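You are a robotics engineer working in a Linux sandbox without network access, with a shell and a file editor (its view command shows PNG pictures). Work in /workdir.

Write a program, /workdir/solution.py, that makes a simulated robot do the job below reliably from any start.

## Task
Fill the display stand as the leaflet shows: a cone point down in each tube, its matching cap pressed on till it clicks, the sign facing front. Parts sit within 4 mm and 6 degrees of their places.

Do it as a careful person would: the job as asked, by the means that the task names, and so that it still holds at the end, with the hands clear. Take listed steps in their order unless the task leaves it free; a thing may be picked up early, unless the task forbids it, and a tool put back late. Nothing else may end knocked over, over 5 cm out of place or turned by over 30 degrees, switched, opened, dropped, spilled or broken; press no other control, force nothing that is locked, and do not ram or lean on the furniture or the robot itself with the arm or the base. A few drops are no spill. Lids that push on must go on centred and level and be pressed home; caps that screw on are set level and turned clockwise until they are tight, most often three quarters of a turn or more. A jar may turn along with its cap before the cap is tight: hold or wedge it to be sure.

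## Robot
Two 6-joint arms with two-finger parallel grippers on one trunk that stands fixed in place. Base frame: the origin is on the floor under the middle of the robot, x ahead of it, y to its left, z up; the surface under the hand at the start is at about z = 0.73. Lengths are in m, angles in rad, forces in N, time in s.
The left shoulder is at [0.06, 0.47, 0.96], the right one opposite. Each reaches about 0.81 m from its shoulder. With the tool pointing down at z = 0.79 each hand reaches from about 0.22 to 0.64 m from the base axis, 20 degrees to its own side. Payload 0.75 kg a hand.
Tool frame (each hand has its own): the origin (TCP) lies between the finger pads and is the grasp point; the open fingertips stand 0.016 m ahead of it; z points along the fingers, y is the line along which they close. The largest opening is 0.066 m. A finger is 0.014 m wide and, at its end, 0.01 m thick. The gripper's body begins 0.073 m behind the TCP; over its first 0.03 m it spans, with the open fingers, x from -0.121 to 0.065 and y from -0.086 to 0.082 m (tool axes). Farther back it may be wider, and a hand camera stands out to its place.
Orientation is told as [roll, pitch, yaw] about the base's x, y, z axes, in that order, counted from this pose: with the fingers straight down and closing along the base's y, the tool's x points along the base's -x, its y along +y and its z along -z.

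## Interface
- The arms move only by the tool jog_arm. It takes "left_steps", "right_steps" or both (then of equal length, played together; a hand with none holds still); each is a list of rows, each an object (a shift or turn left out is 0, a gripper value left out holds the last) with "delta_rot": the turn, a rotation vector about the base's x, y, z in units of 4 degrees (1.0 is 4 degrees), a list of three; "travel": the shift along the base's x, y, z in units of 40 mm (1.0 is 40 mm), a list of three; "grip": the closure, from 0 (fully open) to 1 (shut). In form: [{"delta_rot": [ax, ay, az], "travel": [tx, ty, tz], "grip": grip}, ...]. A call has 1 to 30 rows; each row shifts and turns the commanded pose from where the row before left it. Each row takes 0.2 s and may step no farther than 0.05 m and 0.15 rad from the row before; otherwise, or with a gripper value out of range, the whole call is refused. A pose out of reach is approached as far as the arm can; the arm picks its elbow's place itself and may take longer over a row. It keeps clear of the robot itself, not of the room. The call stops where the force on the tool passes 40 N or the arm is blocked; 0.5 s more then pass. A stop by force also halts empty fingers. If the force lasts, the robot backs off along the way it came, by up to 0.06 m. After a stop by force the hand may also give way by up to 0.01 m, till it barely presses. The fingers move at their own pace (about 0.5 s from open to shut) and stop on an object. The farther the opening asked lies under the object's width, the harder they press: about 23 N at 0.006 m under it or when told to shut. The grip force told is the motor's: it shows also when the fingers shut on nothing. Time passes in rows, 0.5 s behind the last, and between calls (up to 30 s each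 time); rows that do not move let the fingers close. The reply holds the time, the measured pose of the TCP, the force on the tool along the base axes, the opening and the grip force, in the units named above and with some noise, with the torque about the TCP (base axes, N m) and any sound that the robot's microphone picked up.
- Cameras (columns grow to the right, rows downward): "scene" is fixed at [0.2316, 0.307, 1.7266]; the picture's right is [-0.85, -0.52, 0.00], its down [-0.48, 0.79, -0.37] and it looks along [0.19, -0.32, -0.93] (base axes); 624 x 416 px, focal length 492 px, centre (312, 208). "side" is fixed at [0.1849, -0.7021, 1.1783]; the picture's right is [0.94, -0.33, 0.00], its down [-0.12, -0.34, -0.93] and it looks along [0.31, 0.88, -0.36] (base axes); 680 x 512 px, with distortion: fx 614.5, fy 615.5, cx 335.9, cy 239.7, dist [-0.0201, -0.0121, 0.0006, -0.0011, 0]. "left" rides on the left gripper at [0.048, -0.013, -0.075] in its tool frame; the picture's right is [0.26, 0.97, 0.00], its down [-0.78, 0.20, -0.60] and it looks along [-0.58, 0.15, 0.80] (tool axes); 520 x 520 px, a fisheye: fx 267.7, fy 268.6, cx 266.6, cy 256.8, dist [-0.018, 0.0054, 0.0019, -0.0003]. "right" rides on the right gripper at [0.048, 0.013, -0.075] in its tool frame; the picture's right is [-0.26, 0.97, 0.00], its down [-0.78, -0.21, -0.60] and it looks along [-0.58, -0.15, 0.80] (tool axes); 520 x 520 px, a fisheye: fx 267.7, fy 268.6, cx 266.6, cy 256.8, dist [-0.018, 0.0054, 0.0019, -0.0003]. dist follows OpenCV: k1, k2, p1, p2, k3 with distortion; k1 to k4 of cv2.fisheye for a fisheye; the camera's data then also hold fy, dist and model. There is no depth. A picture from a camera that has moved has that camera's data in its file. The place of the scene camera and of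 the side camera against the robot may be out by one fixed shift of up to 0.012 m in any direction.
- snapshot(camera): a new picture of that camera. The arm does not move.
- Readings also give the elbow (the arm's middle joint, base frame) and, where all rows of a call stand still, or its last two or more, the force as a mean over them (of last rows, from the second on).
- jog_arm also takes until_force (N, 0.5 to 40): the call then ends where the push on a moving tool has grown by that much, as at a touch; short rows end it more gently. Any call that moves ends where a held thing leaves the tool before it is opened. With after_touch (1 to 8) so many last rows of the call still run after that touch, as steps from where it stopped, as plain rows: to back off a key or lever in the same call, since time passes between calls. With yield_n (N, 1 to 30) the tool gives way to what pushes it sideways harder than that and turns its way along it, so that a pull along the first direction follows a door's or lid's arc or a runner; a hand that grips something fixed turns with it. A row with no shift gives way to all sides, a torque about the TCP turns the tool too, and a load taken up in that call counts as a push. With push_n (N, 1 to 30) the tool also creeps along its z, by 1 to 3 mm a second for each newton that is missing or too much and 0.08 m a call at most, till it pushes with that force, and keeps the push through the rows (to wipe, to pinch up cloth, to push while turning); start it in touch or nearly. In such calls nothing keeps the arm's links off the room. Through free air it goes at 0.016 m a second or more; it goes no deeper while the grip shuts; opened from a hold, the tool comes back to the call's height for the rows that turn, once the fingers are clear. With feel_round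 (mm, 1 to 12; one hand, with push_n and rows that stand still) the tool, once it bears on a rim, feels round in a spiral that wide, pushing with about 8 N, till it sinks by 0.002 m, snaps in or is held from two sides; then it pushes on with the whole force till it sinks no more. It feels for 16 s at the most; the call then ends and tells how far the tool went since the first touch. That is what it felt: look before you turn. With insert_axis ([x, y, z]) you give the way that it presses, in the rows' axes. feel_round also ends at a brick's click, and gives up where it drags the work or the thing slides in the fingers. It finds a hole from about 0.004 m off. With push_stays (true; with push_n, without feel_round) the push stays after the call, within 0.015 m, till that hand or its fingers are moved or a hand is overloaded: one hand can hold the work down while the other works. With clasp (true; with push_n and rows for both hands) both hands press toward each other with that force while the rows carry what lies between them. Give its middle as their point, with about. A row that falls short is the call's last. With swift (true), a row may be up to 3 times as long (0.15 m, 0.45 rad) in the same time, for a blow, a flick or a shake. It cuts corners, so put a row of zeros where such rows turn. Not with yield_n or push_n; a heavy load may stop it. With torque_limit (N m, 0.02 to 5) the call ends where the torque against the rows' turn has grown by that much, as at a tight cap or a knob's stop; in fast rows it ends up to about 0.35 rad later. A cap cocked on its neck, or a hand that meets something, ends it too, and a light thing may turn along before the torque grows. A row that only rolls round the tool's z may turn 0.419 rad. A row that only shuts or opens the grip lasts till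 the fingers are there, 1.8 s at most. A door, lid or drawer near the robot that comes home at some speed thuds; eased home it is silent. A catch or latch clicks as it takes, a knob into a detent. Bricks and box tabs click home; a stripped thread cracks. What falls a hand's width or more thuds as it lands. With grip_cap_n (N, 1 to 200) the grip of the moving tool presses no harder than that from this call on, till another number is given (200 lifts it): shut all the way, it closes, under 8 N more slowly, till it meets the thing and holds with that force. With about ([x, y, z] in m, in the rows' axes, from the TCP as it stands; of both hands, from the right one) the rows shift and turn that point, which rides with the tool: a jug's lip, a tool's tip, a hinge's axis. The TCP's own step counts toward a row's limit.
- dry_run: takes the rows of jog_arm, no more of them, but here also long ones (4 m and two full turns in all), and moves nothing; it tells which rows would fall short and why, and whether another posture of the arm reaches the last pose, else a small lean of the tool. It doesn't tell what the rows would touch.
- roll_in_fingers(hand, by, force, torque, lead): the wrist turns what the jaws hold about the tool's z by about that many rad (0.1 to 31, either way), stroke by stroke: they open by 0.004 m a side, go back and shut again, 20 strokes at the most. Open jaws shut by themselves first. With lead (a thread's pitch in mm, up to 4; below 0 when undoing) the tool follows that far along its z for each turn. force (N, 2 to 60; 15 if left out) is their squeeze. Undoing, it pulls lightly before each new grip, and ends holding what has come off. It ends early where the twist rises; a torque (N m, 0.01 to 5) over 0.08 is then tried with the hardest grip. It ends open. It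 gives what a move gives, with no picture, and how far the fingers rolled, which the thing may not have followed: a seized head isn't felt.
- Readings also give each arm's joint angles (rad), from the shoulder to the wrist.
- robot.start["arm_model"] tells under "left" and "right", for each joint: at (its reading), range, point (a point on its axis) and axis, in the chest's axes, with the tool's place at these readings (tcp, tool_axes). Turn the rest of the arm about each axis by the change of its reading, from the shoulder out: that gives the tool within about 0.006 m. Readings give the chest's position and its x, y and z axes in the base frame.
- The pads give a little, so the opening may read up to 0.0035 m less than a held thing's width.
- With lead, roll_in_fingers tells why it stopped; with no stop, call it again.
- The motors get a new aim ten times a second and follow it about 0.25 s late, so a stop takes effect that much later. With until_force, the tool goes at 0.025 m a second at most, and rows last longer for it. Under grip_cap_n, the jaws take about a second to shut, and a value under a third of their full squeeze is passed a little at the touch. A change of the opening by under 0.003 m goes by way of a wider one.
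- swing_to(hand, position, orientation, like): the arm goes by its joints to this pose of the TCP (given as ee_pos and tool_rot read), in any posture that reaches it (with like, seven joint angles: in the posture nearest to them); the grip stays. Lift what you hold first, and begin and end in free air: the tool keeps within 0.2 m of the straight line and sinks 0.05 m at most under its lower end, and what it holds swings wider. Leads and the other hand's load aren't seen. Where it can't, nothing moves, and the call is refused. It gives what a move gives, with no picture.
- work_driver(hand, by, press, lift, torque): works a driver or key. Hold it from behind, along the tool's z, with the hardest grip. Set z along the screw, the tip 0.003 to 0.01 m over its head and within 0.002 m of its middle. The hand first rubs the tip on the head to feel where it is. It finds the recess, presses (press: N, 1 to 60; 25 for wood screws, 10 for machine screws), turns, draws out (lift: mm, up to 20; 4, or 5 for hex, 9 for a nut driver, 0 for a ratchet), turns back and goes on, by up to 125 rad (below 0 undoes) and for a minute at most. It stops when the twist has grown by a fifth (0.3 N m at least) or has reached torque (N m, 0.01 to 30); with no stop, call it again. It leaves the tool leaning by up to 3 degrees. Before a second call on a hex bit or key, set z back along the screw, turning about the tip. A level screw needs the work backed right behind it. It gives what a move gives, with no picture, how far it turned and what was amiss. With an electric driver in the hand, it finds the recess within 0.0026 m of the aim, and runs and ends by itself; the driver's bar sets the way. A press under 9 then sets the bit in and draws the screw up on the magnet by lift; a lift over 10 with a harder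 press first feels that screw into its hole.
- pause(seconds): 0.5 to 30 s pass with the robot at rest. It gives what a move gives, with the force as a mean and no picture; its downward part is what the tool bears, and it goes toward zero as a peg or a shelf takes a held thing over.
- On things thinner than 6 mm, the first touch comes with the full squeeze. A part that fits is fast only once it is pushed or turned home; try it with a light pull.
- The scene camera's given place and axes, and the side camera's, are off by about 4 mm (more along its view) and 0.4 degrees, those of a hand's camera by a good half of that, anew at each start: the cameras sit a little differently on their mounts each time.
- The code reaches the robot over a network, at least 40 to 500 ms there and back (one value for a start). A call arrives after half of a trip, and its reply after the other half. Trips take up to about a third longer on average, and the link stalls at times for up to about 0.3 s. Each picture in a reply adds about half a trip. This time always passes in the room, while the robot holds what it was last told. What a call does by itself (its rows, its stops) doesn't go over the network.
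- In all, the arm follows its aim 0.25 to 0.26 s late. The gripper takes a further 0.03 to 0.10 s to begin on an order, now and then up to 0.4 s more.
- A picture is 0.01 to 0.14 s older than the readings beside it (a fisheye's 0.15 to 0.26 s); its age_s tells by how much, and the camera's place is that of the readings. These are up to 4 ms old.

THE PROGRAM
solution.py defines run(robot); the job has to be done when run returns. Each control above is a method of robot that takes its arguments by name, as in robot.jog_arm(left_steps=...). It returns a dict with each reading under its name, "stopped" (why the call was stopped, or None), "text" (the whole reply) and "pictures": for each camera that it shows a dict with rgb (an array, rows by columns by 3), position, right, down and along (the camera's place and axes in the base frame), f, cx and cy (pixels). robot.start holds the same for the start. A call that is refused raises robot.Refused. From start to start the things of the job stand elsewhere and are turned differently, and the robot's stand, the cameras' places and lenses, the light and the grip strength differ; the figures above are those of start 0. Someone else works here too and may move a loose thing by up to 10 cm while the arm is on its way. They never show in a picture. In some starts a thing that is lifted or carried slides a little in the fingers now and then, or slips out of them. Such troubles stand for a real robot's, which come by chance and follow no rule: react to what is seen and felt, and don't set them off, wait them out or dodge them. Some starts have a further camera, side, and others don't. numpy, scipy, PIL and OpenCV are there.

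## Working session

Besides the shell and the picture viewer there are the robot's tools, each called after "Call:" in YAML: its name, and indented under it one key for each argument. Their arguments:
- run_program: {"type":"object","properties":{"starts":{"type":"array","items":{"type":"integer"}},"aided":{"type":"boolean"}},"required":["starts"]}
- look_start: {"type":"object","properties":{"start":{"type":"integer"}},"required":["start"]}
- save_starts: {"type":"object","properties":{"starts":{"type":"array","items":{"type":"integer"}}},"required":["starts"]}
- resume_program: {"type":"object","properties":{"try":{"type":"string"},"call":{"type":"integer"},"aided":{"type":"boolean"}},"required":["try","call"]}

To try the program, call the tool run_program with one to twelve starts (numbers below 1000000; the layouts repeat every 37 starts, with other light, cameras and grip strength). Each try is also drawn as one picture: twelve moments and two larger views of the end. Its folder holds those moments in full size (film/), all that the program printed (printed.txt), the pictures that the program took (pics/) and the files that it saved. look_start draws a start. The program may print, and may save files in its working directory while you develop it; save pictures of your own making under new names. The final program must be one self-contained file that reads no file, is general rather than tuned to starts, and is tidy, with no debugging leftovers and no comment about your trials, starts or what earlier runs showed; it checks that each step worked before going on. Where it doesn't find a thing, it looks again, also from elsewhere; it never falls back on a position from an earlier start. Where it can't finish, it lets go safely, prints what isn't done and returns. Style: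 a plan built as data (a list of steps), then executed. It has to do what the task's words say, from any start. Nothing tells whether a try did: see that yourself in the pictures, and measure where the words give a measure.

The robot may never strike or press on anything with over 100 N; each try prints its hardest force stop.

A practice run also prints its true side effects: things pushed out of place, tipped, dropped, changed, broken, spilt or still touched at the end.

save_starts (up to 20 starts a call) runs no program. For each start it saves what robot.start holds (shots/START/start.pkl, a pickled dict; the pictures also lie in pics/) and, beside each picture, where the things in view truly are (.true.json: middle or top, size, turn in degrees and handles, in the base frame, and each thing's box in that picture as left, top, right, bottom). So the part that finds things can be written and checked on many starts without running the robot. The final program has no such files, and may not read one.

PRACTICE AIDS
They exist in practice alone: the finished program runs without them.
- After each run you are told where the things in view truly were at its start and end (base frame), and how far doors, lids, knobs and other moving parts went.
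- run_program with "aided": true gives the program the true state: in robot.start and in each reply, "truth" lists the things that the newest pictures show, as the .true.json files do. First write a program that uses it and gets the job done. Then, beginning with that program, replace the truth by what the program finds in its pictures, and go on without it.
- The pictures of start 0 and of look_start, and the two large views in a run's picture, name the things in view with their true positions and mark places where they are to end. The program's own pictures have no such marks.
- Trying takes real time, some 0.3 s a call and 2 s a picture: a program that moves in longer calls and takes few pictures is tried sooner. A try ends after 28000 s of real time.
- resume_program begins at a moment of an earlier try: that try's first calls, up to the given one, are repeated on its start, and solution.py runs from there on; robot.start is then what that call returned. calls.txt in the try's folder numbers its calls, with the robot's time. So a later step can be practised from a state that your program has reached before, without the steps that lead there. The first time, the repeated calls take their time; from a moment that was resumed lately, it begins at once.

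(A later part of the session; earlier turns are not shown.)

View /workdir/v/end.png

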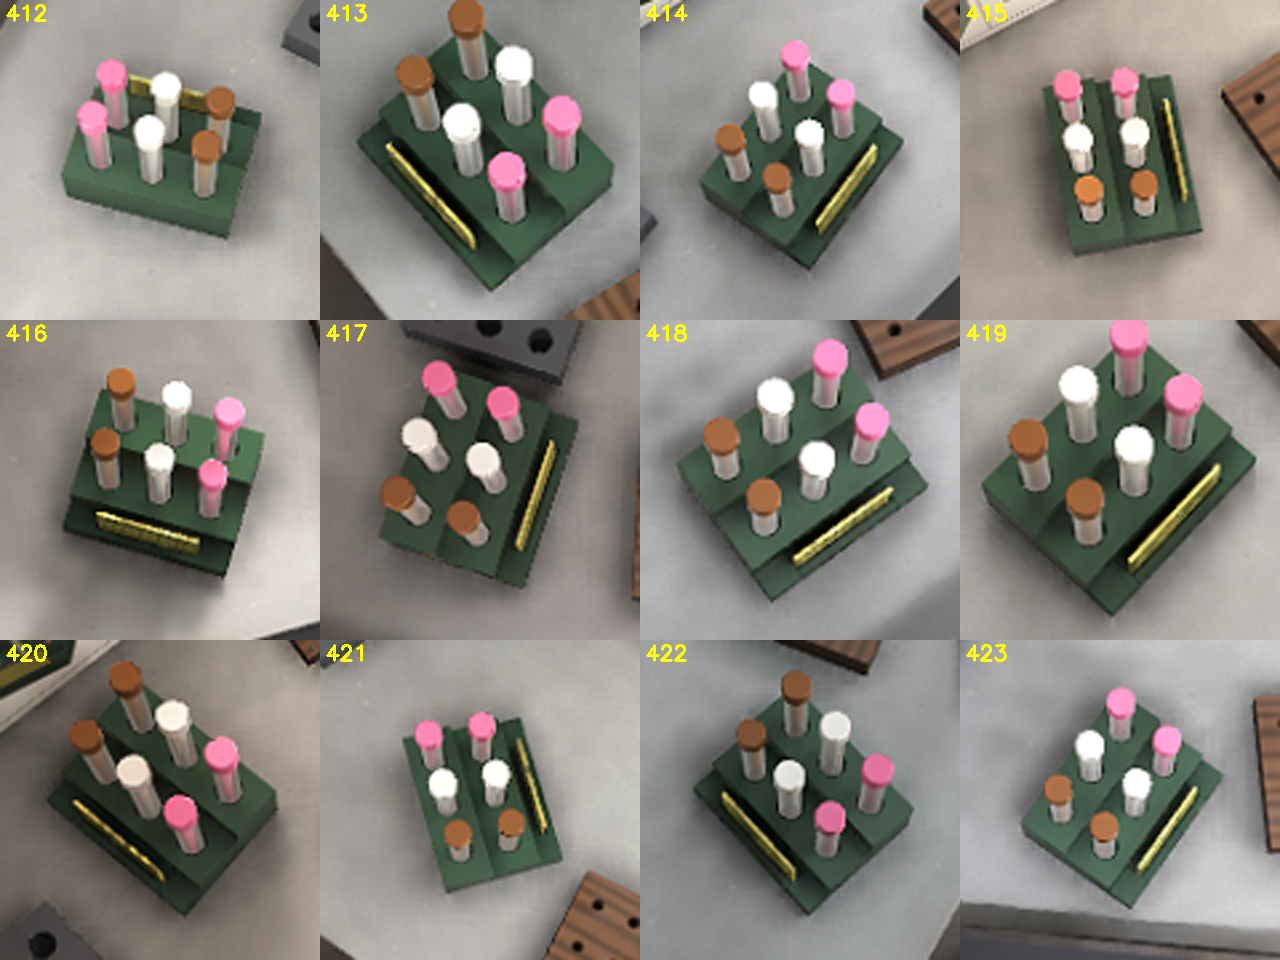

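Call:
run_program:
  starts: [424,425,426,427,428,429,430,431,432,433,434,435]

```text
start 424: the program ran to its end; ended at 871 s after 379 calls; force stops 0; side effects: none; picture: runs/034_start424/film.png
truly, at the start (base frame, m): display stand middle [0.406, 0.082, 0.758], turned 13.0 degrees; clear tube middle [0.559, 0.324, 0.795], turned -92.0 degrees; brown cone middle [0.516, -0.084, 0.792], turned -94.0 degrees; clear tube middle [0.558, 0.278, 0.795], turned -92.0 degrees; white cone middle [0.426, -0.079, 0.792], turned -94.0 degrees; clear tube middle [0.556, 0.233, 0.795], turned -92.0 degrees; pink cone middle [0.471, -0.081, 0.792], turned -94.0 degrees; clear tube middle [0.605, 0.323, 0.795], turned -92.0 degrees; brown cone middle [0.513, -0.122, 0.792], turned -94.0 degrees; clear tube middle [0.604, 0.277, 0.795], turned -92.0 degrees; white cone middle [0.424, -0.116, 0.792], turned -94.0 degrees; clear tube middle [0.602, 0.231, 0.795], turned -92.0 degrees; pink cone middle [0.469, -0.119, 0.792], turned -94.0 degrees; sign middle [0.418, -0.251, 0.757], turned -84.0 degrees; brown cap middle [0.349, 0.192, 0.738], turned -74.0 degrees; white cap middle [0.417, 0.359, 0.738], turned -88.0 degrees
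truly, at the end (base frame, m): display stand middle [0.406, 0.082, 0.758], turned 13.0 degrees; clear tube middle [0.454, 0.081, 0.797], turned -94.0 degrees; brown cone middle [0.352, 0.104, 0.817], turned -63.0 degrees; clear tube middle [0.409, 0.07, 0.797], turned -83.0 degrees; white cone middle [0.407, 0.072, 0.797], turned -113.0 degrees; clear tube middle [0.364, 0.06, 0.797], turned -109.0 degrees; pink cone middle [0.44, 0.128, 0.817], turned -48.0 degrees; clear tube middle [0.442, 0.126, 0.816], turned -83.0 degrees; brown cone middle [0.364, 0.06, 0.796], turned -88.0 degrees; clear tube middle [0.398, 0.116, 0.816], turned -94.0 degrees; white cone middle [0.398, 0.118, 0.817], turned -2.0 degrees; clear tube middle [0.353, 0.106, 0.816], turned -121.0 degrees; pink cone middle [0.452, 0.081, 0.796], turned -127.0 degrees; sign middle [0.417, 0.034, 0.757], turned 13.0 degrees; brown cap middle [0.353, 0.106, 0.873], turned 26.0 degrees; white cap middle [0.409, 0.07, 0.853], turned -112.0 degrees
done

start 425: the program ran to its end; ended at 783 s after 352 calls; force stops 0; side effects: none; picture: runs/034_start425/film.png
truly, at the start (base frame, m): display stand middle [0.29, 0.029, 0.758], turned -10.0 degrees; clear tube middle [0.447, 0.264, 0.795], turned -73.0 degrees; brown cone middle [0.512, -0.125, 0.792], turned -103.0 degrees; clear tube middle [0.46, 0.22, 0.795], turned -73.0 degrees; white cone middle [0.424, -0.105, 0.792], turned -103.0 degrees; clear tube middle [0.474, 0.177, 0.795], turned -73.0 degrees; pink cone middle [0.468, -0.115, 0.792], turned -103.0 degrees; clear tube middle [0.491, 0.278, 0.795], turned -73.0 degrees; brown cone middle [0.504, -0.162, 0.792], turned -103.0 degrees; clear tube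 middle [0.504, 0.234, 0.795], turned -73.0 degrees; white cone middle [0.416, -0.142, 0.792], turned -103.0 degrees; clear tube middle [0.518, 0.19, 0.795], turned -73.0 degrees; pink cone middle [0.46, -0.152, 0.792], turned -103.0 degrees; sign middle [0.268, -0.288, 0.757], turned -93.0 degrees; brown cap middle [0.207, 0.167, 0.738], turned -103.0 degrees; white cap middle [0.209, 0.261, 0.738], turned -108.0 degrees
truly, at the end (base frame, m): display stand middle [0.29, 0.029, 0.758], turned -10.0 degrees; clear tube middle [0.332, 0.009, 0.797], turned -104.0 degrees; brown cone middle [0.25, 0.074, 0.816], turned -89.0 degrees; clear tube middle [0.242, 0.025, 0.797], turned -118.0 degrees; white cone middle [0.295, 0.065, 0.817], turned -93.0 degrees; clear tube middle [0.296, 0.064, 0.816], turned -106.0 degrees; pink cone middle [0.339, 0.056, 0.816], turned -106.0 degrees; clear tube middle [0.287, 0.016, 0.797], turned -106.0 degrees; brown cone middle [0.242, 0.024, 0.797], turned -68.0 degrees; clear tube middle [0.341, 0.056, 0.816], turned -106.0 degrees; white cone middle [0.285, 0.017, 0.797], turned -79.0 degrees; clear tube middle [0.25, 0.073, 0.816], turned -106.0 degrees; pink cone middle [0.333, 0.008, 0.796], turned -70.0 degrees; sign middle [0.281, -0.019, 0.757], turned -10.0 degrees; brown cap middle [0.25, 0.073, 0.873], turned 19.0 degrees; white cap middle [0.296, 0.064, 0.873], turned 14.0 degrees
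done

start 426: the program ran to its end; ended at 733 s after 368 calls; force stops 0; side effects: none; picture: runs/034_start426/film.png
truly, at the start (base frame, m): display stand middle [0.474, 0.05, 0.758], turned 23.0 degrees; clear tube middle [0.598, 0.323, 0.795], turned -121.0 degrees; brown cone middle [0.576, -0.117, 0.792], turned -88.0 degrees; clear tube middle [0.574, 0.283, 0.795], turned -121.0 degrees; white cone middle [0.486, -0.12, 0.792], turned -88.0 degrees; clear tube middle [0.55, 0.244, 0.795], turned -121.0 degrees; pink cone middle [0.531, -0.119, 0.792], turned -88.0 degrees; clear tube middle [0.637, 0.299, 0.795], turned -121.0 degrees; brown cone middle [0.577, -0.155, 0.792], turned -88.0 degrees; clear tube middle [0.613, 0.26, 0.795], turned -121.0 degrees; white cone middle [0.488, -0.158, 0.792], turned -88.0 degrees; clear tube middle [0.59, 0.22, 0.795], turned -121.0 degrees; pink cone middle [0.532, -0.157, 0.792], turned -88.0 degrees; sign middle [0.545, -0.3, 0.757], turned -108.0 degrees; brown cap middle [0.348, 0.213, 0.738], turned 114.0 degrees; white cap middle [0.402, 0.204, 0.738], turned -102.0 degrees
truly, at the end (base frame, m): display stand middle [0.474, 0.05, 0.758], turned 23.0 degrees; clear tube middle [0.436, 0.021, 0.797], turned -169.0 degrees; brown cone middle [0.416, 0.066, 0.817], turned -47.0 degrees; clear tube middle [0.479, 0.039, 0.797], turned 178.0 degrees; white cone middle [0.477, 0.04, 0.797], turned -130.0 degrees; clear tube middle [0.521, 0.057, 0.797], turned -157.0 degrees; pink cone middle [0.502, 0.103, 0.817], turned -158.0 degrees; clear tube middle [0.418, 0.065, 0.816], turned -156.0 degrees; brown cone middle [0.435, 0.021, 0.796], turned -81.0 degrees; clear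 tube middle [0.46, 0.083, 0.816], turned -168.0 degrees; white cone middle [0.461, 0.082, 0.816], turned -156.0 degrees; clear tube middle [0.503, 0.101, 0.816], turned -170.0 degrees; pink cone middle [0.521, 0.059, 0.797], turned -132.0 degrees; sign middle [0.495, 0.006, 0.757], turned 23.0 degrees; brown cap middle [0.418, 0.065, 0.873], turned 138.0 degrees; white cap middle [0.479, 0.039, 0.853], turned -66.0 degrees
done

start 427: the program ran to its end; ended at 888 s after 415 calls; force stops 0; side effects: none; picture: runs/034_start427/film.png
truly, at the start (base frame, m): display stand middle [0.458, 0.089, 0.758], turned 42.0 degrees; clear tube middle [0.555, 0.355, 0.795], turned -111.0 degrees; brown cone middle [0.555, -0.072, 0.792], turned -95.0 degrees; clear tube middle [0.538, 0.312, 0.795], turned -111.0 degrees; white cone middle [0.466, -0.064, 0.792], turned -95.0 degrees; clear tube middle [0.521, 0.269, 0.795], turned -111.0 degrees; pink cone middle [0.511, -0.068, 0.792], turned -95.0 degrees; clear tube middle [0.598, 0.338, 0.795], turned -111.0 degrees; brown cone middle [0.552, -0.11, 0.792], turned -95.0 degrees; clear tube middle [0.581, 0.295, 0.795], turned -111.0 degrees; white cone middle [0.462, -0.102, 0.792], turned -95.0 degrees; clear tube middle [0.564, 0.252, 0.795], turned -111.0 degrees; pink cone middle [0.507, -0.106, 0.792], turned -95.0 degrees; sign middle [0.57, -0.222, 0.757], turned -126.0 degrees; brown cap middle [0.376, 0.25, 0.738], turned -118.0 degrees; white cap middle [0.318, 0.288, 0.738], turned -98.0 degrees
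truly, at the end (base frame, m): display stand middle [0.458, 0.09, 0.758], turned 42.0 degrees; clear tube middle [0.432, 0.05, 0.797], turned -145.0 degrees; brown cone middle [0.398, 0.085, 0.816], turned -79.0 degrees; clear tube middle [0.466, 0.08, 0.797], turned -176.0 degrees; white cone middle [0.467, 0.082, 0.797], turned -115.0 degrees; clear tube middle [0.5, 0.111, 0.797], turned -174.0 degrees; pink cone middle [0.466, 0.146, 0.817], turned -18.0 degrees; clear tube middle [0.399, 0.085, 0.816], turned -138.0 degrees; brown cone middle [0.431, 0.051, 0.796], turned -87.0 degrees; clear tube middle [0.435, 0.116, 0.816], turned -174.0 degrees; white cone middle [0.435, 0.116, 0.816], turned -163.0 degrees; clear tube middle [0.468, 0.147, 0.816], turned -171.0 degrees; pink cone middle [0.5, 0.113, 0.797], turned -127.0 degrees; sign middle [0.491, 0.054, 0.757], turned 42.0 degrees; brown cap middle [0.432, 0.05, 0.853], turned -136.0 degrees; white cap middle [0.466, 0.08, 0.853], turned -103.0 degrees
done

start 428: the program ran to its end; ended at 824 s after 371 calls; force stops 0; side effects: none; picture: runs/034_start428/film.png
truly, at the start (base frame, m): display stand middle [0.504, 0.029, 0.758], turned 89.0 degrees; clear tube middle [0.564, 0.294, 0.795], turned -104.0 degrees; brown cone middle [0.411, -0.151, 0.792], turned -111.0 degrees; clear tube middle [0.553, 0.249, 0.795], turned -104.0 degrees; white cone middle [0.327, -0.119, 0.792], turned -111.0 degrees; clear tube middle [0.542, 0.205, 0.795], turned -104.0 degrees; pink cone middle [0.369, -0.135, 0.792], turned -111.0 degrees; clear tube middle [0.609, 0.283, 0.795], turned -104.0 degrees; brown cone middle [0.397, -0.187, 0.792], turned -111.0 degrees; clear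 tube middle [0.598, 0.238, 0.795], turned -104.0 degrees; white cone middle [0.313, -0.154, 0.792], turned -111.0 degrees; clear tube middle [0.587, 0.194, 0.795], turned -104.0 degrees; pink cone middle [0.355, -0.17, 0.792], turned -111.0 degrees; sign middle [0.523, -0.241, 0.757], turned -108.0 degrees; brown cap middle [0.327, 0.173, 0.738], turned -128.0 degrees; white cap middle [0.467, 0.229, 0.738], turned -98.0 degrees
truly, at the end (base frame, m): display stand middle [0.504, 0.029, 0.758], turned 89.0 degrees; clear tube middle [0.518, 0.075, 0.797], turned -90.0 degrees; brown cone middle [0.466, -0.015, 0.817], turned -132.0 degrees; clear tube middle [0.467, -0.016, 0.816], turned -163.0 degrees; white cone middle [0.517, 0.03, 0.796], turned -91.0 degrees; clear tube middle [0.515, -0.016, 0.797], turned -163.0 degrees; pink cone middle [0.516, 0.076, 0.797], turned -80.0 degrees; clear tube middle [0.468, 0.03, 0.816], turned -91.0 degrees; brown cone middle [0.514, -0.015, 0.797], turned -153.0 degrees; clear tube middle [0.469, 0.076, 0.816], turned -119.0 degrees; white cone middle [0.466, 0.031, 0.817], turned -81.0 degrees; clear tube middle [0.516, 0.03, 0.797], turned -163.0 degrees; pink cone middle [0.468, 0.075, 0.816], turned -175.0 degrees; sign middle [0.552, 0.03, 0.757], turned 89.0 degrees; brown cap middle [0.467, -0.016, 0.873], turned 157.0 degrees; white cap middle [0.516, 0.03, 0.853], turned -164.0 degrees
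done

start 429: the program ran to its end; ended at 813 s after 380 calls; force stops 0; side effects: none; picture: runs/034_start429/film.png
truly, at the start (base frame, m): display stand middle [0.308, -0.02, 0.758], turned 102.0 degrees; clear tube middle [0.502, 0.271, 0.795], turned -90.0 degrees; brown cone middle [0.467, -0.149, 0.792], turned -89.0 degrees; clear tube middle [0.502, 0.225, 0.795], turned -90.0 degrees; white cone middle [0.377, -0.15, 0.792], turned -89.0 degrees; clear tube middle [0.503, 0.179, 0.795], turned -90.0 degrees; pink cone middle [0.422, -0.149, 0.792], turned -89.0 degrees; clear tube middle [0.548, 0.271, 0.795], turned -90.0 degrees; brown cone middle [0.468, -0.187, 0.792], turned -89.0 degrees; clear tube middle [0.548, 0.225, 0.795], turned -90.0 degrees; white cone middle [0.378, -0.188, 0.792], turned -89.0 degrees; clear tube middle [0.549, 0.179, 0.795], turned -90.0 degrees; pink cone middle [0.423, -0.187, 0.792], turned -89.0 degrees; sign middle [0.468, -0.324, 0.757], turned -99.0 degrees; brown cap middle [0.417, 0.152, 0.738], turned -125.0 degrees; white cap middle [0.291, 0.174, 0.738], turned -60.0 degrees
truly, at the end (base frame, m): display stand middle [0.308, -0.02, 0.758], turned 102.0 degrees; clear tube middle [0.329, -0.062, 0.797], turned -114.0 degrees; brown cone middle [0.279, -0.073, 0.817], turned -64.0 degrees; clear tube middle [0.32, -0.018, 0.797], turned -114.0 degrees; white cone middle [0.318, -0.019, 0.797], turned -87.0 degrees; clear tube middle [0.31, 0.026, 0.797], turned -126.0 degrees; pink cone middle [0.262, 0.017, 0.816], turned -66.0 degrees; clear tube middle [0.281, -0.073, 0.816], turned -114.0 degrees; brown cone middle [0.328, -0.061, 0.797], turned -89.0 degrees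; clear tube middle [0.272, -0.028, 0.816], turned -114.0 degrees; white cone middle [0.271, -0.027, 0.817], turned -65.0 degrees; clear tube middle [0.263, 0.017, 0.816], turned -126.0 degrees; pink cone middle [0.309, 0.026, 0.796], turned -65.0 degrees; sign middle [0.355, -0.009, 0.757], turned 102.0 degrees; brown cap middle [0.329, -0.062, 0.853], turned -143.0 degrees; white cap middle [0.32, -0.018, 0.853], turned -43.0 degrees
done

start 430: the program ran to its end; ended at 1089 s after 432 calls; force stops 0; side effects: none; picture: runs/034_start430/film.png
truly, at the start (base frame, m): display stand middle [0.558, -0.013, 0.758], turned -87.0 degrees; clear tube middle [0.619, 0.212, 0.795], turned -76.0 degrees; brown cone middle [0.573, -0.152, 0.792], turned -85.0 degrees; clear tube middle [0.63, 0.167, 0.795], turned -76.0 degrees; white cone middle [0.483, -0.16, 0.792], turned -85.0 degrees; clear tube middle [0.642, 0.123, 0.795], turned -76.0 degrees; pink cone middle [0.528, -0.156, 0.792], turned -85.0 degrees; clear tube middle [0.663, 0.223, 0.795], turned -76.0 degrees; brown cone middle [0.576, -0.19, 0.792], turned -85.0 degrees; clear tube middle [0.675, 0.179, 0.795], turned -76.0 degrees; white cone middle [0.486, -0.198, 0.792], turned -85.0 degrees; clear tube middle [0.686, 0.134, 0.795], turned -76.0 degrees; pink cone middle [0.531, -0.194, 0.792], turned -85.0 degrees; sign middle [0.555, -0.302, 0.757], turned -54.0 degrees; brown cap middle [0.504, 0.121, 0.738], turned -122.0 degrees; white cap middle [0.622, 0.308, 0.738], turned -101.0 degrees
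truly, at the end (base frame, m): display stand middle [0.558, -0.013, 0.758], turned -87.0 degrees; clear tube middle [0.547, -0.06, 0.797], turned -64.0 degrees; brown cone middle [0.59, 0.035, 0.817], turned -124.0 degrees; clear tube middle [0.546, -0.014, 0.797], turned -75.0 degrees; white cone middle [0.546, -0.014, 0.796], turned -14.0 degrees; clear tube middle [0.593, -0.011, 0.816], turned -41.0 degrees; pink cone middle [0.595, -0.057, 0.816], turned -4.0 degrees; clear tube middle [0.543, 0.032, 0.797], turned -87.0 degrees; brown cone middle [0.545, 0.033, 0.797], turned -117.0 degrees; clear tube middle [0.596, -0.057, 0.816], turned -161.0 degrees; white cone middle [0.592, -0.012, 0.817], turned 9.0 degrees; clear tube middle [0.591, 0.034, 0.816], turned -124.0 degrees; pink cone middle [0.546, -0.059, 0.796], turned -125.0 degrees; sign middle [0.509, -0.016, 0.757], turned -87.0 degrees; brown cap middle [0.543, 0.032, 0.853], turned -90.0 degrees; white cap middle [0.546, -0.014, 0.853], turned -91.0 degrees
done

start 431: the program ran to its end; ended at 701 s after 358 calls; force stops 0; side effects: none; picture: runs/034_start431/film.png
truly, at the start (base frame, m): display stand middle [0.392, -0.016, 0.758], turned -115.0 degrees; clear tube middle [0.563, 0.161, 0.795], turned -110.0 degrees; brown cone middle [0.429, -0.156, 0.792], turned -87.0 degrees; clear tube middle [0.547, 0.118, 0.795], turned -110.0 degrees; white cone middle [0.339, -0.16, 0.792], turned -87.0 degrees; clear tube middle [0.531, 0.075, 0.795], turned -110.0 degrees; pink cone middle [0.384, -0.158, 0.792], turned -87.0 degrees; clear tube middle [0.606, 0.145, 0.795], turned -110.0 degrees; brown cone middle [0.43, -0.194, 0.792], turned -87.0 degrees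; clear tube middle [0.59, 0.102, 0.795], turned -110.0 degrees; white cone middle [0.341, -0.198, 0.792], turned -87.0 degrees; clear tube middle [0.574, 0.059, 0.795], turned -110.0 degrees; pink cone middle [0.385, -0.196, 0.792], turned -87.0 degrees; sign middle [0.575, -0.186, 0.757], turned -86.0 degrees; brown cap middle [0.32, 0.206, 0.738], turned -84.0 degrees; white cap middle [0.338, 0.151, 0.738], turned -118.0 degrees
truly, at the end (base frame, m): display stand middle [0.392, -0.016, 0.758], turned -115.0 degrees; clear tube middle [0.361, -0.052, 0.797], turned -115.0 degrees; brown cone middle [0.402, 0.032, 0.797], turned -131.0 degrees; clear tube middle [0.38, -0.01, 0.797], turned -103.0 degrees; white cone middle [0.379, -0.009, 0.797], turned -93.0 degrees; clear tube middle [0.4, 0.031, 0.797], turned -128.0 degrees; pink cone middle [0.359, -0.052, 0.797], turned -90.0 degrees; clear tube middle [0.404, -0.072, 0.816], turned -127.0 degrees; brown cone middle [0.442, 0.01, 0.816], turned -32.0 degrees; clear tube middle [0.424, -0.032, 0.816], turned -139.0 degrees; white cone middle [0.425, -0.03, 0.817], turned -91.0 degrees; clear tube middle [0.443, 0.011, 0.816], turned -152.0 degrees; pink cone middle [0.404, -0.073, 0.817], turned -79.0 degrees; sign middle [0.348, 0.005, 0.757], turned -115.0 degrees; brown cap middle [0.443, 0.011, 0.873], turned -20.0 degrees; white cap middle [0.38, -0.01, 0.853], turned -149.0 degrees
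done

start 432: the program ran to its end; ended at 723 s after 353 calls; force stops 0; side effects: none; picture: runs/034_start432/film.png
truly, at the start (base frame, m): display stand middle [0.4, 0.091, 0.758], turned -94.0 degrees; clear tube middle [0.515, 0.241, 0.795], turned -89.0 degrees; brown cone middle [0.544, -0.111, 0.792], turned -82.0 degrees; clear tube middle [0.516, 0.195, 0.795], turned -89.0 degrees; white cone middle [0.454, -0.123, 0.792], turned -82.0 degrees; clear tube middle [0.517, 0.149, 0.795], turned -89.0 degrees; pink cone middle [0.499, -0.117, 0.792], turned -82.0 degrees; clear tube middle [0.561, 0.242, 0.795], turned -89.0 degrees; brown cone middle [0.549, -0.148, 0.792], turned -82.0 degrees; clear tube middle [0.562, 0.196, 0.795], turned -89.0 degrees; white cone middle [0.46, -0.161, 0.792], turned -82.0 degrees; clear tube middle [0.563, 0.15, 0.795], turned -89.0 degrees; pink cone middle [0.504, -0.155, 0.792], turned -82.0 degrees; sign middle [0.481, -0.274, 0.757], turned -68.0 degrees; brown cap middle [0.315, 0.232, 0.738], turned -53.0 degrees; white cap middle [0.531, 0.343, 0.738], turned -82.0 degrees
truly, at the end (base frame, m): display stand middle [0.4, 0.091, 0.758], turned -94.0 degrees; clear tube middle [0.386, 0.046, 0.797], turned -94.0 degrees; brown cone middle [0.438, 0.136, 0.816], turned -110.0 degrees; clear tube middle [0.389, 0.092, 0.797], turned -94.0 degrees; white cone middle [0.437, 0.091, 0.817], turned -128.0 degrees; clear tube middle [0.391, 0.138, 0.797], turned -103.0 degrees; pink cone middle [0.433, 0.044, 0.816], turned -85.0 degrees; clear tube middle [0.434, 0.043, 0.816], turned -93.0 degrees; brown cone middle [0.389, 0.139, 0.797], turned -102.0 degrees; clear tube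 middle [0.436, 0.089, 0.816], turned -93.0 degrees; white cone middle [0.388, 0.093, 0.797], turned -94.0 degrees; clear tube middle [0.439, 0.135, 0.816], turned -82.0 degrees; pink cone middle [0.387, 0.047, 0.796], turned -70.0 degrees; sign middle [0.352, 0.094, 0.757], turned -94.0 degrees; brown cap middle [0.391, 0.138, 0.853], turned -74.0 degrees; white cap middle [0.389, 0.092, 0.853], turned -115.0 degrees
done

start 433: the program ran to its end; ended at 793 s after 361 calls; force stops 0; side effects: none; picture: runs/034_start433/film.png
truly, at the start (base frame, m): display stand middle [0.444, 0.018, 0.758], turned -119.0 degrees; clear tube middle [0.483, 0.279, 0.795], turned -94.0 degrees; brown cone middle [0.459, -0.127, 0.792], turned -85.0 degrees; clear tube middle [0.48, 0.233, 0.795], turned -94.0 degrees; white cone middle [0.369, -0.135, 0.792], turned -85.0 degrees; clear tube middle [0.476, 0.187, 0.795], turned -94.0 degrees; pink cone middle [0.414, -0.131, 0.792], turned -85.0 degrees; clear tube middle [0.529, 0.275, 0.795], turned -94.0 degrees; brown cone middle [0.462, -0.165, 0.792], turned -85.0 degrees; clear tube middle [0.526, 0.23, 0.795], turned -94.0 degrees; white cone middle [0.373, -0.173, 0.792], turned -85.0 degrees; clear tube middle [0.522, 0.184, 0.795], turned -94.0 degrees; pink cone middle [0.417, -0.169, 0.792], turned -85.0 degrees; sign middle [0.364, -0.358, 0.757], turned -76.0 degrees; brown cap middle [0.25, 0.085, 0.738], turned -77.0 degrees; white cap middle [0.261, 0.252, 0.738], turned -86.0 degrees
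truly, at the end (base frame, m): display stand middle [0.443, 0.018, 0.758], turned -119.0 degrees; clear tube middle [0.455, 0.064, 0.797], turned -106.0 degrees; brown cone middle [0.496, 0.04, 0.816], turned -121.0 degrees; clear tube middle [0.497, 0.041, 0.816], turned -70.0 degrees; white cone middle [0.431, 0.024, 0.797], turned -123.0 degrees; clear tube middle [0.41, -0.016, 0.797], turned -100.0 degrees; pink cone middle [0.454, -0.041, 0.817], turned -84.0 degrees; clear tube middle [0.453, -0.04, 0.816], turned -95.0 degrees; brown cone middle [0.456, 0.065, 0.797], turned -117.0 degrees; clear tube middle [0.474, 0.001, 0.816], turned -144.0 degrees; white cone middle [0.472, 0.0, 0.817], turned -113.0 degrees; clear tube middle [0.433, 0.024, 0.797], turned -95.0 degrees; pink cone middle [0.409, -0.015, 0.797], turned -83.0 degrees; sign middle [0.401, 0.042, 0.757], turned -119.0 degrees; brown cap middle [0.497, 0.041, 0.873], turned 9.0 degrees; white cap middle [0.474, 0.001, 0.873], turned 0.0 degrees
done

start 434: the program ran to its end; ended at 1098 s after 503 calls; force stops 0; side effects: none; picture: runs/034_start434/film.png
truly, at the start (base frame, m): display stand middle [0.389, 0.126, 0.758], turned -136.0 degrees; clear tube middle [0.541, 0.34, 0.795], turned -82.0 degrees; brown cone middle [0.5, -0.032, 0.792], turned -84.0 degrees; clear tube middle [0.547, 0.294, 0.795], turned -82.0 degrees; white cone middle [0.41, -0.042, 0.792], turned -84.0 degrees; clear tube middle [0.553, 0.249, 0.795], turned -82.0 degrees; pink cone middle [0.455, -0.037, 0.792], turned -84.0 degrees; clear tube middle [0.586, 0.346, 0.795], turned -82.0 degrees; brown cone middle [0.504, -0.07, 0.792], turned -84.0 degrees; clear tube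 middle [0.593, 0.3, 0.795], turned -82.0 degrees; white cone middle [0.414, -0.08, 0.792], turned -84.0 degrees; clear tube middle [0.599, 0.255, 0.795], turned -82.0 degrees; pink cone middle [0.459, -0.075, 0.792], turned -84.0 degrees; sign middle [0.52, -0.18, 0.757], turned -85.0 degrees; brown cap middle [0.363, 0.273, 0.738], turned -101.0 degrees; white cap middle [0.486, 0.418, 0.738], turned -57.0 degrees
truly, at the end (base frame, m): display stand middle [0.386, 0.117, 0.758], turned -130.0 degrees; clear tube middle [0.407, 0.16, 0.797], turned -81.0 degrees; brown cone middle [0.406, 0.16, 0.796], turned 3.0 degrees; clear tube middle [0.347, 0.09, 0.797], turned -95.0 degrees; white cone middle [0.378, 0.124, 0.796], turned -53.0 degrees; clear tube middle [0.377, 0.125, 0.797], turned -97.0 degrees; pink cone middle [0.385, 0.058, 0.816], turned -67.0 degrees; clear tube middle [0.444, 0.129, 0.816], turned -82.0 degrees; brown cone middle [0.442, 0.13, 0.816], turned -47.0 degrees; clear tube middle [0.384, 0.059, 0.816], turned -96.0 degrees; white cone middle [0.414, 0.093, 0.816], turned -35.0 degrees; clear tube middle [0.414, 0.094, 0.816], turned -106.0 degrees; pink cone middle [0.347, 0.088, 0.797], turned -63.0 degrees; sign middle [0.336, 0.171, 0.741], turned -130.0 degrees; brown cap middle [0.407, 0.16, 0.853], turned -111.0 degrees; white cap middle [0.377, 0.125, 0.853], turned -53.0 degrees
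stand the sign in its slot: the sign catches on the rim
stand the sign in its slot: the sign catches on the rim
stand the sign in its slot: the stand is not where it was
done

start 435: the program ran to its end; ended at 695 s after 366 calls; force stops 0; side effects: none; picture: runs/034_start435/film.png
truly, at the start (base frame, m): display stand middle [0.439, 0.037, 0.758], turned -123.0 degrees; clear tube middle [0.579, 0.201, 0.795], turned -92.0 degrees; brown cone middle [0.552, -0.128, 0.792], turned -89.0 degrees; clear tube middle [0.577, 0.155, 0.795], turned -92.0 degrees; white cone middle [0.462, -0.129, 0.792], turned -89.0 degrees; clear tube middle [0.575, 0.109, 0.795], turned -92.0 degrees; pink cone middle [0.507, -0.128, 0.792], turned -89.0 degrees; clear tube middle [0.625, 0.199, 0.795], turned -92.0 degrees; brown cone middle [0.552, -0.166, 0.792], turned -89.0 degrees; clear tube middle [0.623, 0.153, 0.795], turned -92.0 degrees; white cone middle [0.463, -0.167, 0.792], turned -89.0 degrees; clear tube middle [0.621, 0.107, 0.795], turned -92.0 degrees; pink cone middle [0.508, -0.166, 0.792], turned -89.0 degrees; sign middle [0.388, -0.204, 0.757], turned -90.0 degrees; brown cap middle [0.349, 0.218, 0.738], turned -123.0 degrees; white cap middle [0.32, 0.268, 0.738], turned -79.0 degrees
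truly, at the end (base frame, m): display stand middle [0.439, 0.037, 0.758], turned -123.0 degrees; clear tube middle [0.404, 0.005, 0.797], turned -99.0 degrees; brown cone middle [0.494, 0.055, 0.816], turned -53.0 degrees; clear tube middle [0.429, 0.044, 0.797], turned -99.0 degrees; white cone middle [0.428, 0.045, 0.797], turned -111.0 degrees; clear tube middle [0.444, -0.021, 0.816], turned -112.0 degrees; pink cone middle [0.443, -0.021, 0.816], turned -84.0 degrees; clear tube middle [0.454, 0.082, 0.797], turned -123.0 degrees; brown cone middle [0.453, 0.083, 0.796], turned -126.0 degrees; clear tube middle [0.469, 0.017, 0.816], turned -124.0 degrees; white cone middle [0.468, 0.018, 0.816], turned -125.0 degrees; clear tube middle [0.495, 0.056, 0.816], turned -148.0 degrees; pink cone middle [0.402, 0.005, 0.797], turned -70.0 degrees; sign middle [0.399, 0.064, 0.757], turned -123.0 degrees; brown cap middle [0.495, 0.056, 0.873], turned -54.0 degrees; white cap middle [0.469, 0.017, 0.873], turned -12.0 degrees
done
```

View /workdir/runs/034_start434/film.png

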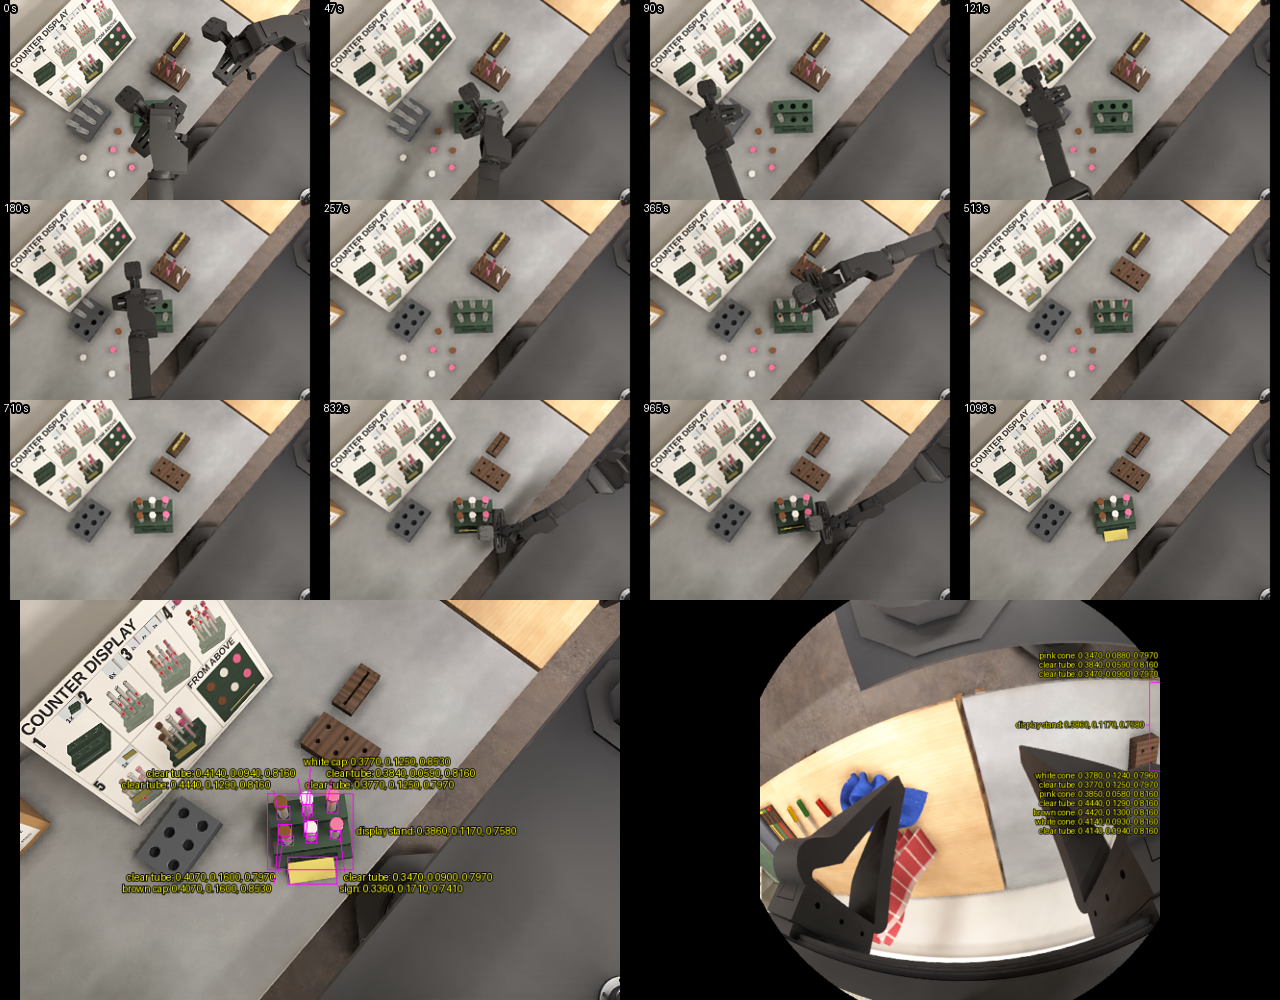

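```bash
cd /workdir; tail -175 runs/034_start434/calls.txt | cut -c1-150; ls runs/034_start434/pics | grep png | tail -45 | tr '\n' ' '; cat mont.py; cat devsol.py; cat src/tracer.py
```

```text
329 670.6 s jog_arm
330 671.6 s jog_arm
331 673.7 s jog_arm
332 673.8 s snapshot
333 678.3 s jog_arm
334 678.4 s snapshot
335 681.0 s jog_arm
336 681.1 s snapshot
337 683.9 s jog_arm
338 685.0 s jog_arm
339 686.0 s jog_arm
340 689.7 s jog_arm
341 693.5 s jog_arm
342 693.6 s snapshot
343 696.3 s jog_arm
344 696.4 s snapshot
345 699.0 s jog_arm
346 700.3 s jog_arm
347 701.5 s jog_arm
348 702.6 s jog_arm
349 704.6 s jog_arm
350 704.8 s snapshot
351 710.1 s jog_arm
352 714.6 s jog_arm
353 714.7 s snapshot
354 725.5 s jog_arm
355 725.6 s snapshot
356 728.1 s jog_arm
357 728.3 s snapshot
358 730.7 s jog_arm
359 731.7 s jog_arm
360 732.8 s jog_arm
361 733.8 s jog_arm
362 734.9 s jog_arm
363 738.7 s jog_arm
364 743.6 s jog_arm
365 743.7 s snapshot
366 748.1 s jog_arm
367 748.3 s snapshot
368 752.0 s jog_arm
369 754.7 s jog_arm
370 754.8 s snapshot
371 758.7 s jog_arm
372 761.5 s jog_arm
373 761.6 s snapshot
374 765.1 s jog_arm
375 768.0 s jog_arm
376 768.1 s snapshot
377 772.0 s jog_arm
378 774.8 s jog_arm
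379 775.0 s snapshot
380 778.5 s jog_arm
381 781.3 s jog_arm
382 781.4 s snapshot
383 784.6 s jog_arm
384 787.5 s jog_arm
385 787.6 s snapshot
386 791.4 s jog_arm
387 795.0 s jog_arm
388 796.8 s jog_arm
389 797.0 s snapshot
390 801.4 s jog_arm
391 801.5 s snapshot
392 805.2 s jog_arm
393 808.1 s jog_arm
394 808.2 s snapshot
395 812.6 s jog_arm
396 815.5 s jog_arm
397 815.6 s snapshot
398 818.9 s jog_arm
399 821.8 s jog_arm
400 821.9 s snapshot
401 825.8 s jog_arm
402 828.7 s jog_arm
403 828.8 s snapshot
404 832.4 s jog_arm
405 835.3 s jog_arm
406 835.5 s snapshot
407 839.4 s jog_arm
408 842.1 s jog_arm
409 842.2 s snapshot
410 847.7 s jog_arm
411 851.4 s jog_arm
412 858.9 s jog_arm
413 859.0 s snapshot
414 863.4 s jog_arm
415 863.5 s snapshot
416 867.8 s jog_arm
417 870.7 s jog_arm
418 870.8 s snapshot
419 875.4 s jog_arm
420 878.2 s jog_arm
421 878.4 s snapshot
422 882.3 s jog_arm
423 885.2 s jog_arm
424 885.3 s snapshot
425 889.4 s jog_arm
426 892.3 s jog_arm
427 892.4 s snapshot
428 899.5 s jog_arm
429 902.2 s jog_arm
430 902.3 s snapshot
431 907.3 s jog_arm
432 913.8 s jog_arm
433 914.0 s snapshot
434 916.1 s snapshot
435 922.4 s jog_arm
436 922.5 s snapshot
437 929.3 s jog_arm
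438 935.6 s jog_arm
439 935.8 s snapshot
440 940.2 s jog_arm
441 940.3 s snapshot
442 944.6 s jog_arm
443 947.3 s jog_arm
444 947.4 s snapshot
445 951.3 s jog_arm
446 953.9 s jog_arm
447 954.0 s snapshot
448 957.7 s jog_arm
449 960.5 s jog_arm
450 960.7 s snapshot
451 965.4 s jog_arm
452 968.0 s jog_arm
453 968.2 s snapshot
454 972.2 s jog_arm
455 974.8 s jog_arm
456 975.0 s snapshot
457 979.1 s jog_arm
458 981.9 s jog_arm
459 982.1 s snapshot
460 985.8 s jog_arm
461 987.3 s jog_arm
462 988.8 s jog_arm
463 989.6 s jog_arm
464 992.5 s jog_arm
465 995.7 s jog_arm
466 998.7 s jog_arm
467 998.8 s snapshot
468 1010.7 s jog_arm
469 1010.9 s snapshot
470 1013.3 s jog_arm
471 1013.4 s snapshot
472 1016.1 s jog_arm
473 1017.5 s jog_arm
474 1019.0 s jog_arm
475 1020.9 s jog_arm
476 1022.2 s jog_arm
477 1023.2 s jog_arm
478 1026.1 s jog_arm
479 1029.3 s jog_arm
480 1032.0 s jog_arm
481 1032.1 s snapshot
482 1034.5 s jog_arm
483 1034.7 s snapshot
484 1039.8 s jog_arm
485 1040.0 s snapshot
486 1042.6 s jog_arm
487 1049.2 s jog_arm
488 1053.4 s jog_arm
489 1053.6 s snapshot
490 1065.7 s jog_arm
491 1072.3 s jog_arm
492 1072.4 s snapshot
493 1074.8 s jog_arm
494 1074.9 s snapshot
495 1077.4 s jog_arm
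496 1078.6 s jog_arm
497 1079.9 s jog_arm
498 1081.8 s jog_arm
499 1084.6 s jog_arm
500 1087.8 s jog_arm
501 1090.5 s jog_arm
502 1090.7 s snapshot
503 1098.1 s jog_arm
402_right.png 410_right.png 413_right.png 416_right.png 419_right.png 422_right.png 425_right.png 428_right.png 431_right.png 436_right.png 438_right.png 441_right.png 444_right.png 447_right.png 450_right.png 454_right.png 457_right.png 461_right.png 463_right.png 466_right.png 470_right.png 473_right.png 476_right.png 479_right.png 482_scene.png 483_side.png 485_left.png 488_right.png 490_right.png 493_right.png 496_right.png 499_right.png 503_right.png 506_right.png 509_right.png 517_right.png 519_right.png 521_right.png 532_right.png 534_right.png 536_right.png 540_left.png 544_right.png 546_right.png 554_right.png import cv2,numpy as np,sys
def mont(ims,out,cols=3,scale=1.0):
    ims=[cv2.imread(i) if isinstance(i,str) else i for i in ims]
    if scale!=1: ims=[cv2.resize(i,None,fx=scale,fy=scale,interpolation=cv2.INTER_CUBIC if scale>1 else cv2.INTER_AREA) for i in ims]
    h=max(i.shape[0] for i in ims); w=max(i.shape[1] for i in ims)
    rows=(len(ims)+cols-1)//cols
    M=np.zeros((rows*h,cols*w,3),np.uint8)
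    for k,i in enumerate(ims): M[k//cols*h:k//cols*h+i.shape[0],k%cols*w:k%cols*w+i.shape[1]]=i
    cv2.imwrite(out,M)
if __name__=='__main__':
    mont(sys.argv[3:],'/workdir/v/m.png',int(sys.argv[1]),float(sys.argv[2]))
import os; os.environ['OMP_NUM_THREADS']=os.environ['OPENBLAS_NUM_THREADS']='1'
import sys; sys.path.insert(0,'/workdir/src')
import tracer,cv2; cv2.setNumThreads(1)
from j_job import *
import pickle,copy,numpy as np,cv2,os,builtins
N=[0]; OUT=[None]; T0=[0]
def log(t):
    if OUT[0] is None: OUT[0]=open('log.txt','w',buffering=1)
    OUT[0].write(t+'\n')
def r1(v): return ' '.join('%.1f'%x for x in v)
def trace(kind,**d):
    arm=d.pop('arm',None)
    if arm is not None:
        T0[0]=arm.reply.get('t')
        d.update(side=arm.side,q=arm.hand.q.copy(),opening=arm.hand.opening,T=arm.hand.pose(),t=arm.reply.get('t'),trim=arm.trim.copy(),way=arm.way.copy(),command=arm.command.copy())
        if kind=='jog':
            d['reply']={k:v for k,v in arm.reply.items() if k not in('pictures',)}
            if arm.reply.get('heard') or arm.reply['stopped']: log('   heard %s stopped %s'%(arm.reply.get('heard'),arm.reply['stopped']))
            if 'grip' in d['rows'][-1] and len(d['rows'])==1: log('   jaws %.1f F %.1f'%(1000*arm.hand.opening,arm.squeeze))
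    if kind=='move': log('   move %s t%.0f miss %s%s w%.1f'%(arm.side[0],T0[0],r1(d['miss'][:3]*1000),' T' if d['touching'] else '',1000*arm.hand.opening))
    if kind in('look','room'):
        if kind=='room': v=d.pop('view'); p=v.picture; W=v.world; d['slot']=v.slot
        else: p=d.pop('picture'); W=arm.world
        d['world']=pickle.dumps(W); d['n']=N[0]; log('  look %d %s'%(N[0],d.get('side','room'))); N[0]+=1
        d['pic']=copy.copy(p); d['pic'].rgb=None; d['png']=cv2.imencode('.png',p.rgb)[1]
    if kind=='sight':
        s=d['sighting']; log('    %s %.2f(%.2f)/%d s%.1f x %s'%(d['name'],s.share,s.contour_share,len(s.hits),s.surprise,r1(s.x[d['slot']]*1000))); return
    if kind=='find': log('    find %s %.2f*%.2f/%d at %s'%(d['name'],d['score'],d['share'],d['n'],d['T'][:2,3].round(3))); return
    if kind=='note': log(d['text']+' (t%.0f)'%T0[0])
    d['kind']=kind
    with open('trace.pkl','ab') as f: pickle.dump(d,f)
builtins.trace=trace
def read(path):
    L=[]
    with open(path+'/trace.pkl','rb') as f:
        while True:
            try: L.append(pickle.load(f))
            except (EOFError,pickle.UnpicklingError): return L
def view(e):
    import e_world,d_shapes
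    W=pickle.loads(e['world']); p=e['pic']; p.rgb=cv2.imdecode(e['png'],1)
    return W,(e_world.HandView(W.hands[e['side']],p) if e['kind']=='look' else e_world.View(W,p,e['slot']))
_view=view
def view(e):
    W,V=_view(e)
    for b in W.things:
        if not hasattr(b,'pivot'): b.pivot=np.zeros(3); b.not_at=[]
        if not hasattr(b,'last_seen'): b.last_seen=None
    return W,V
```

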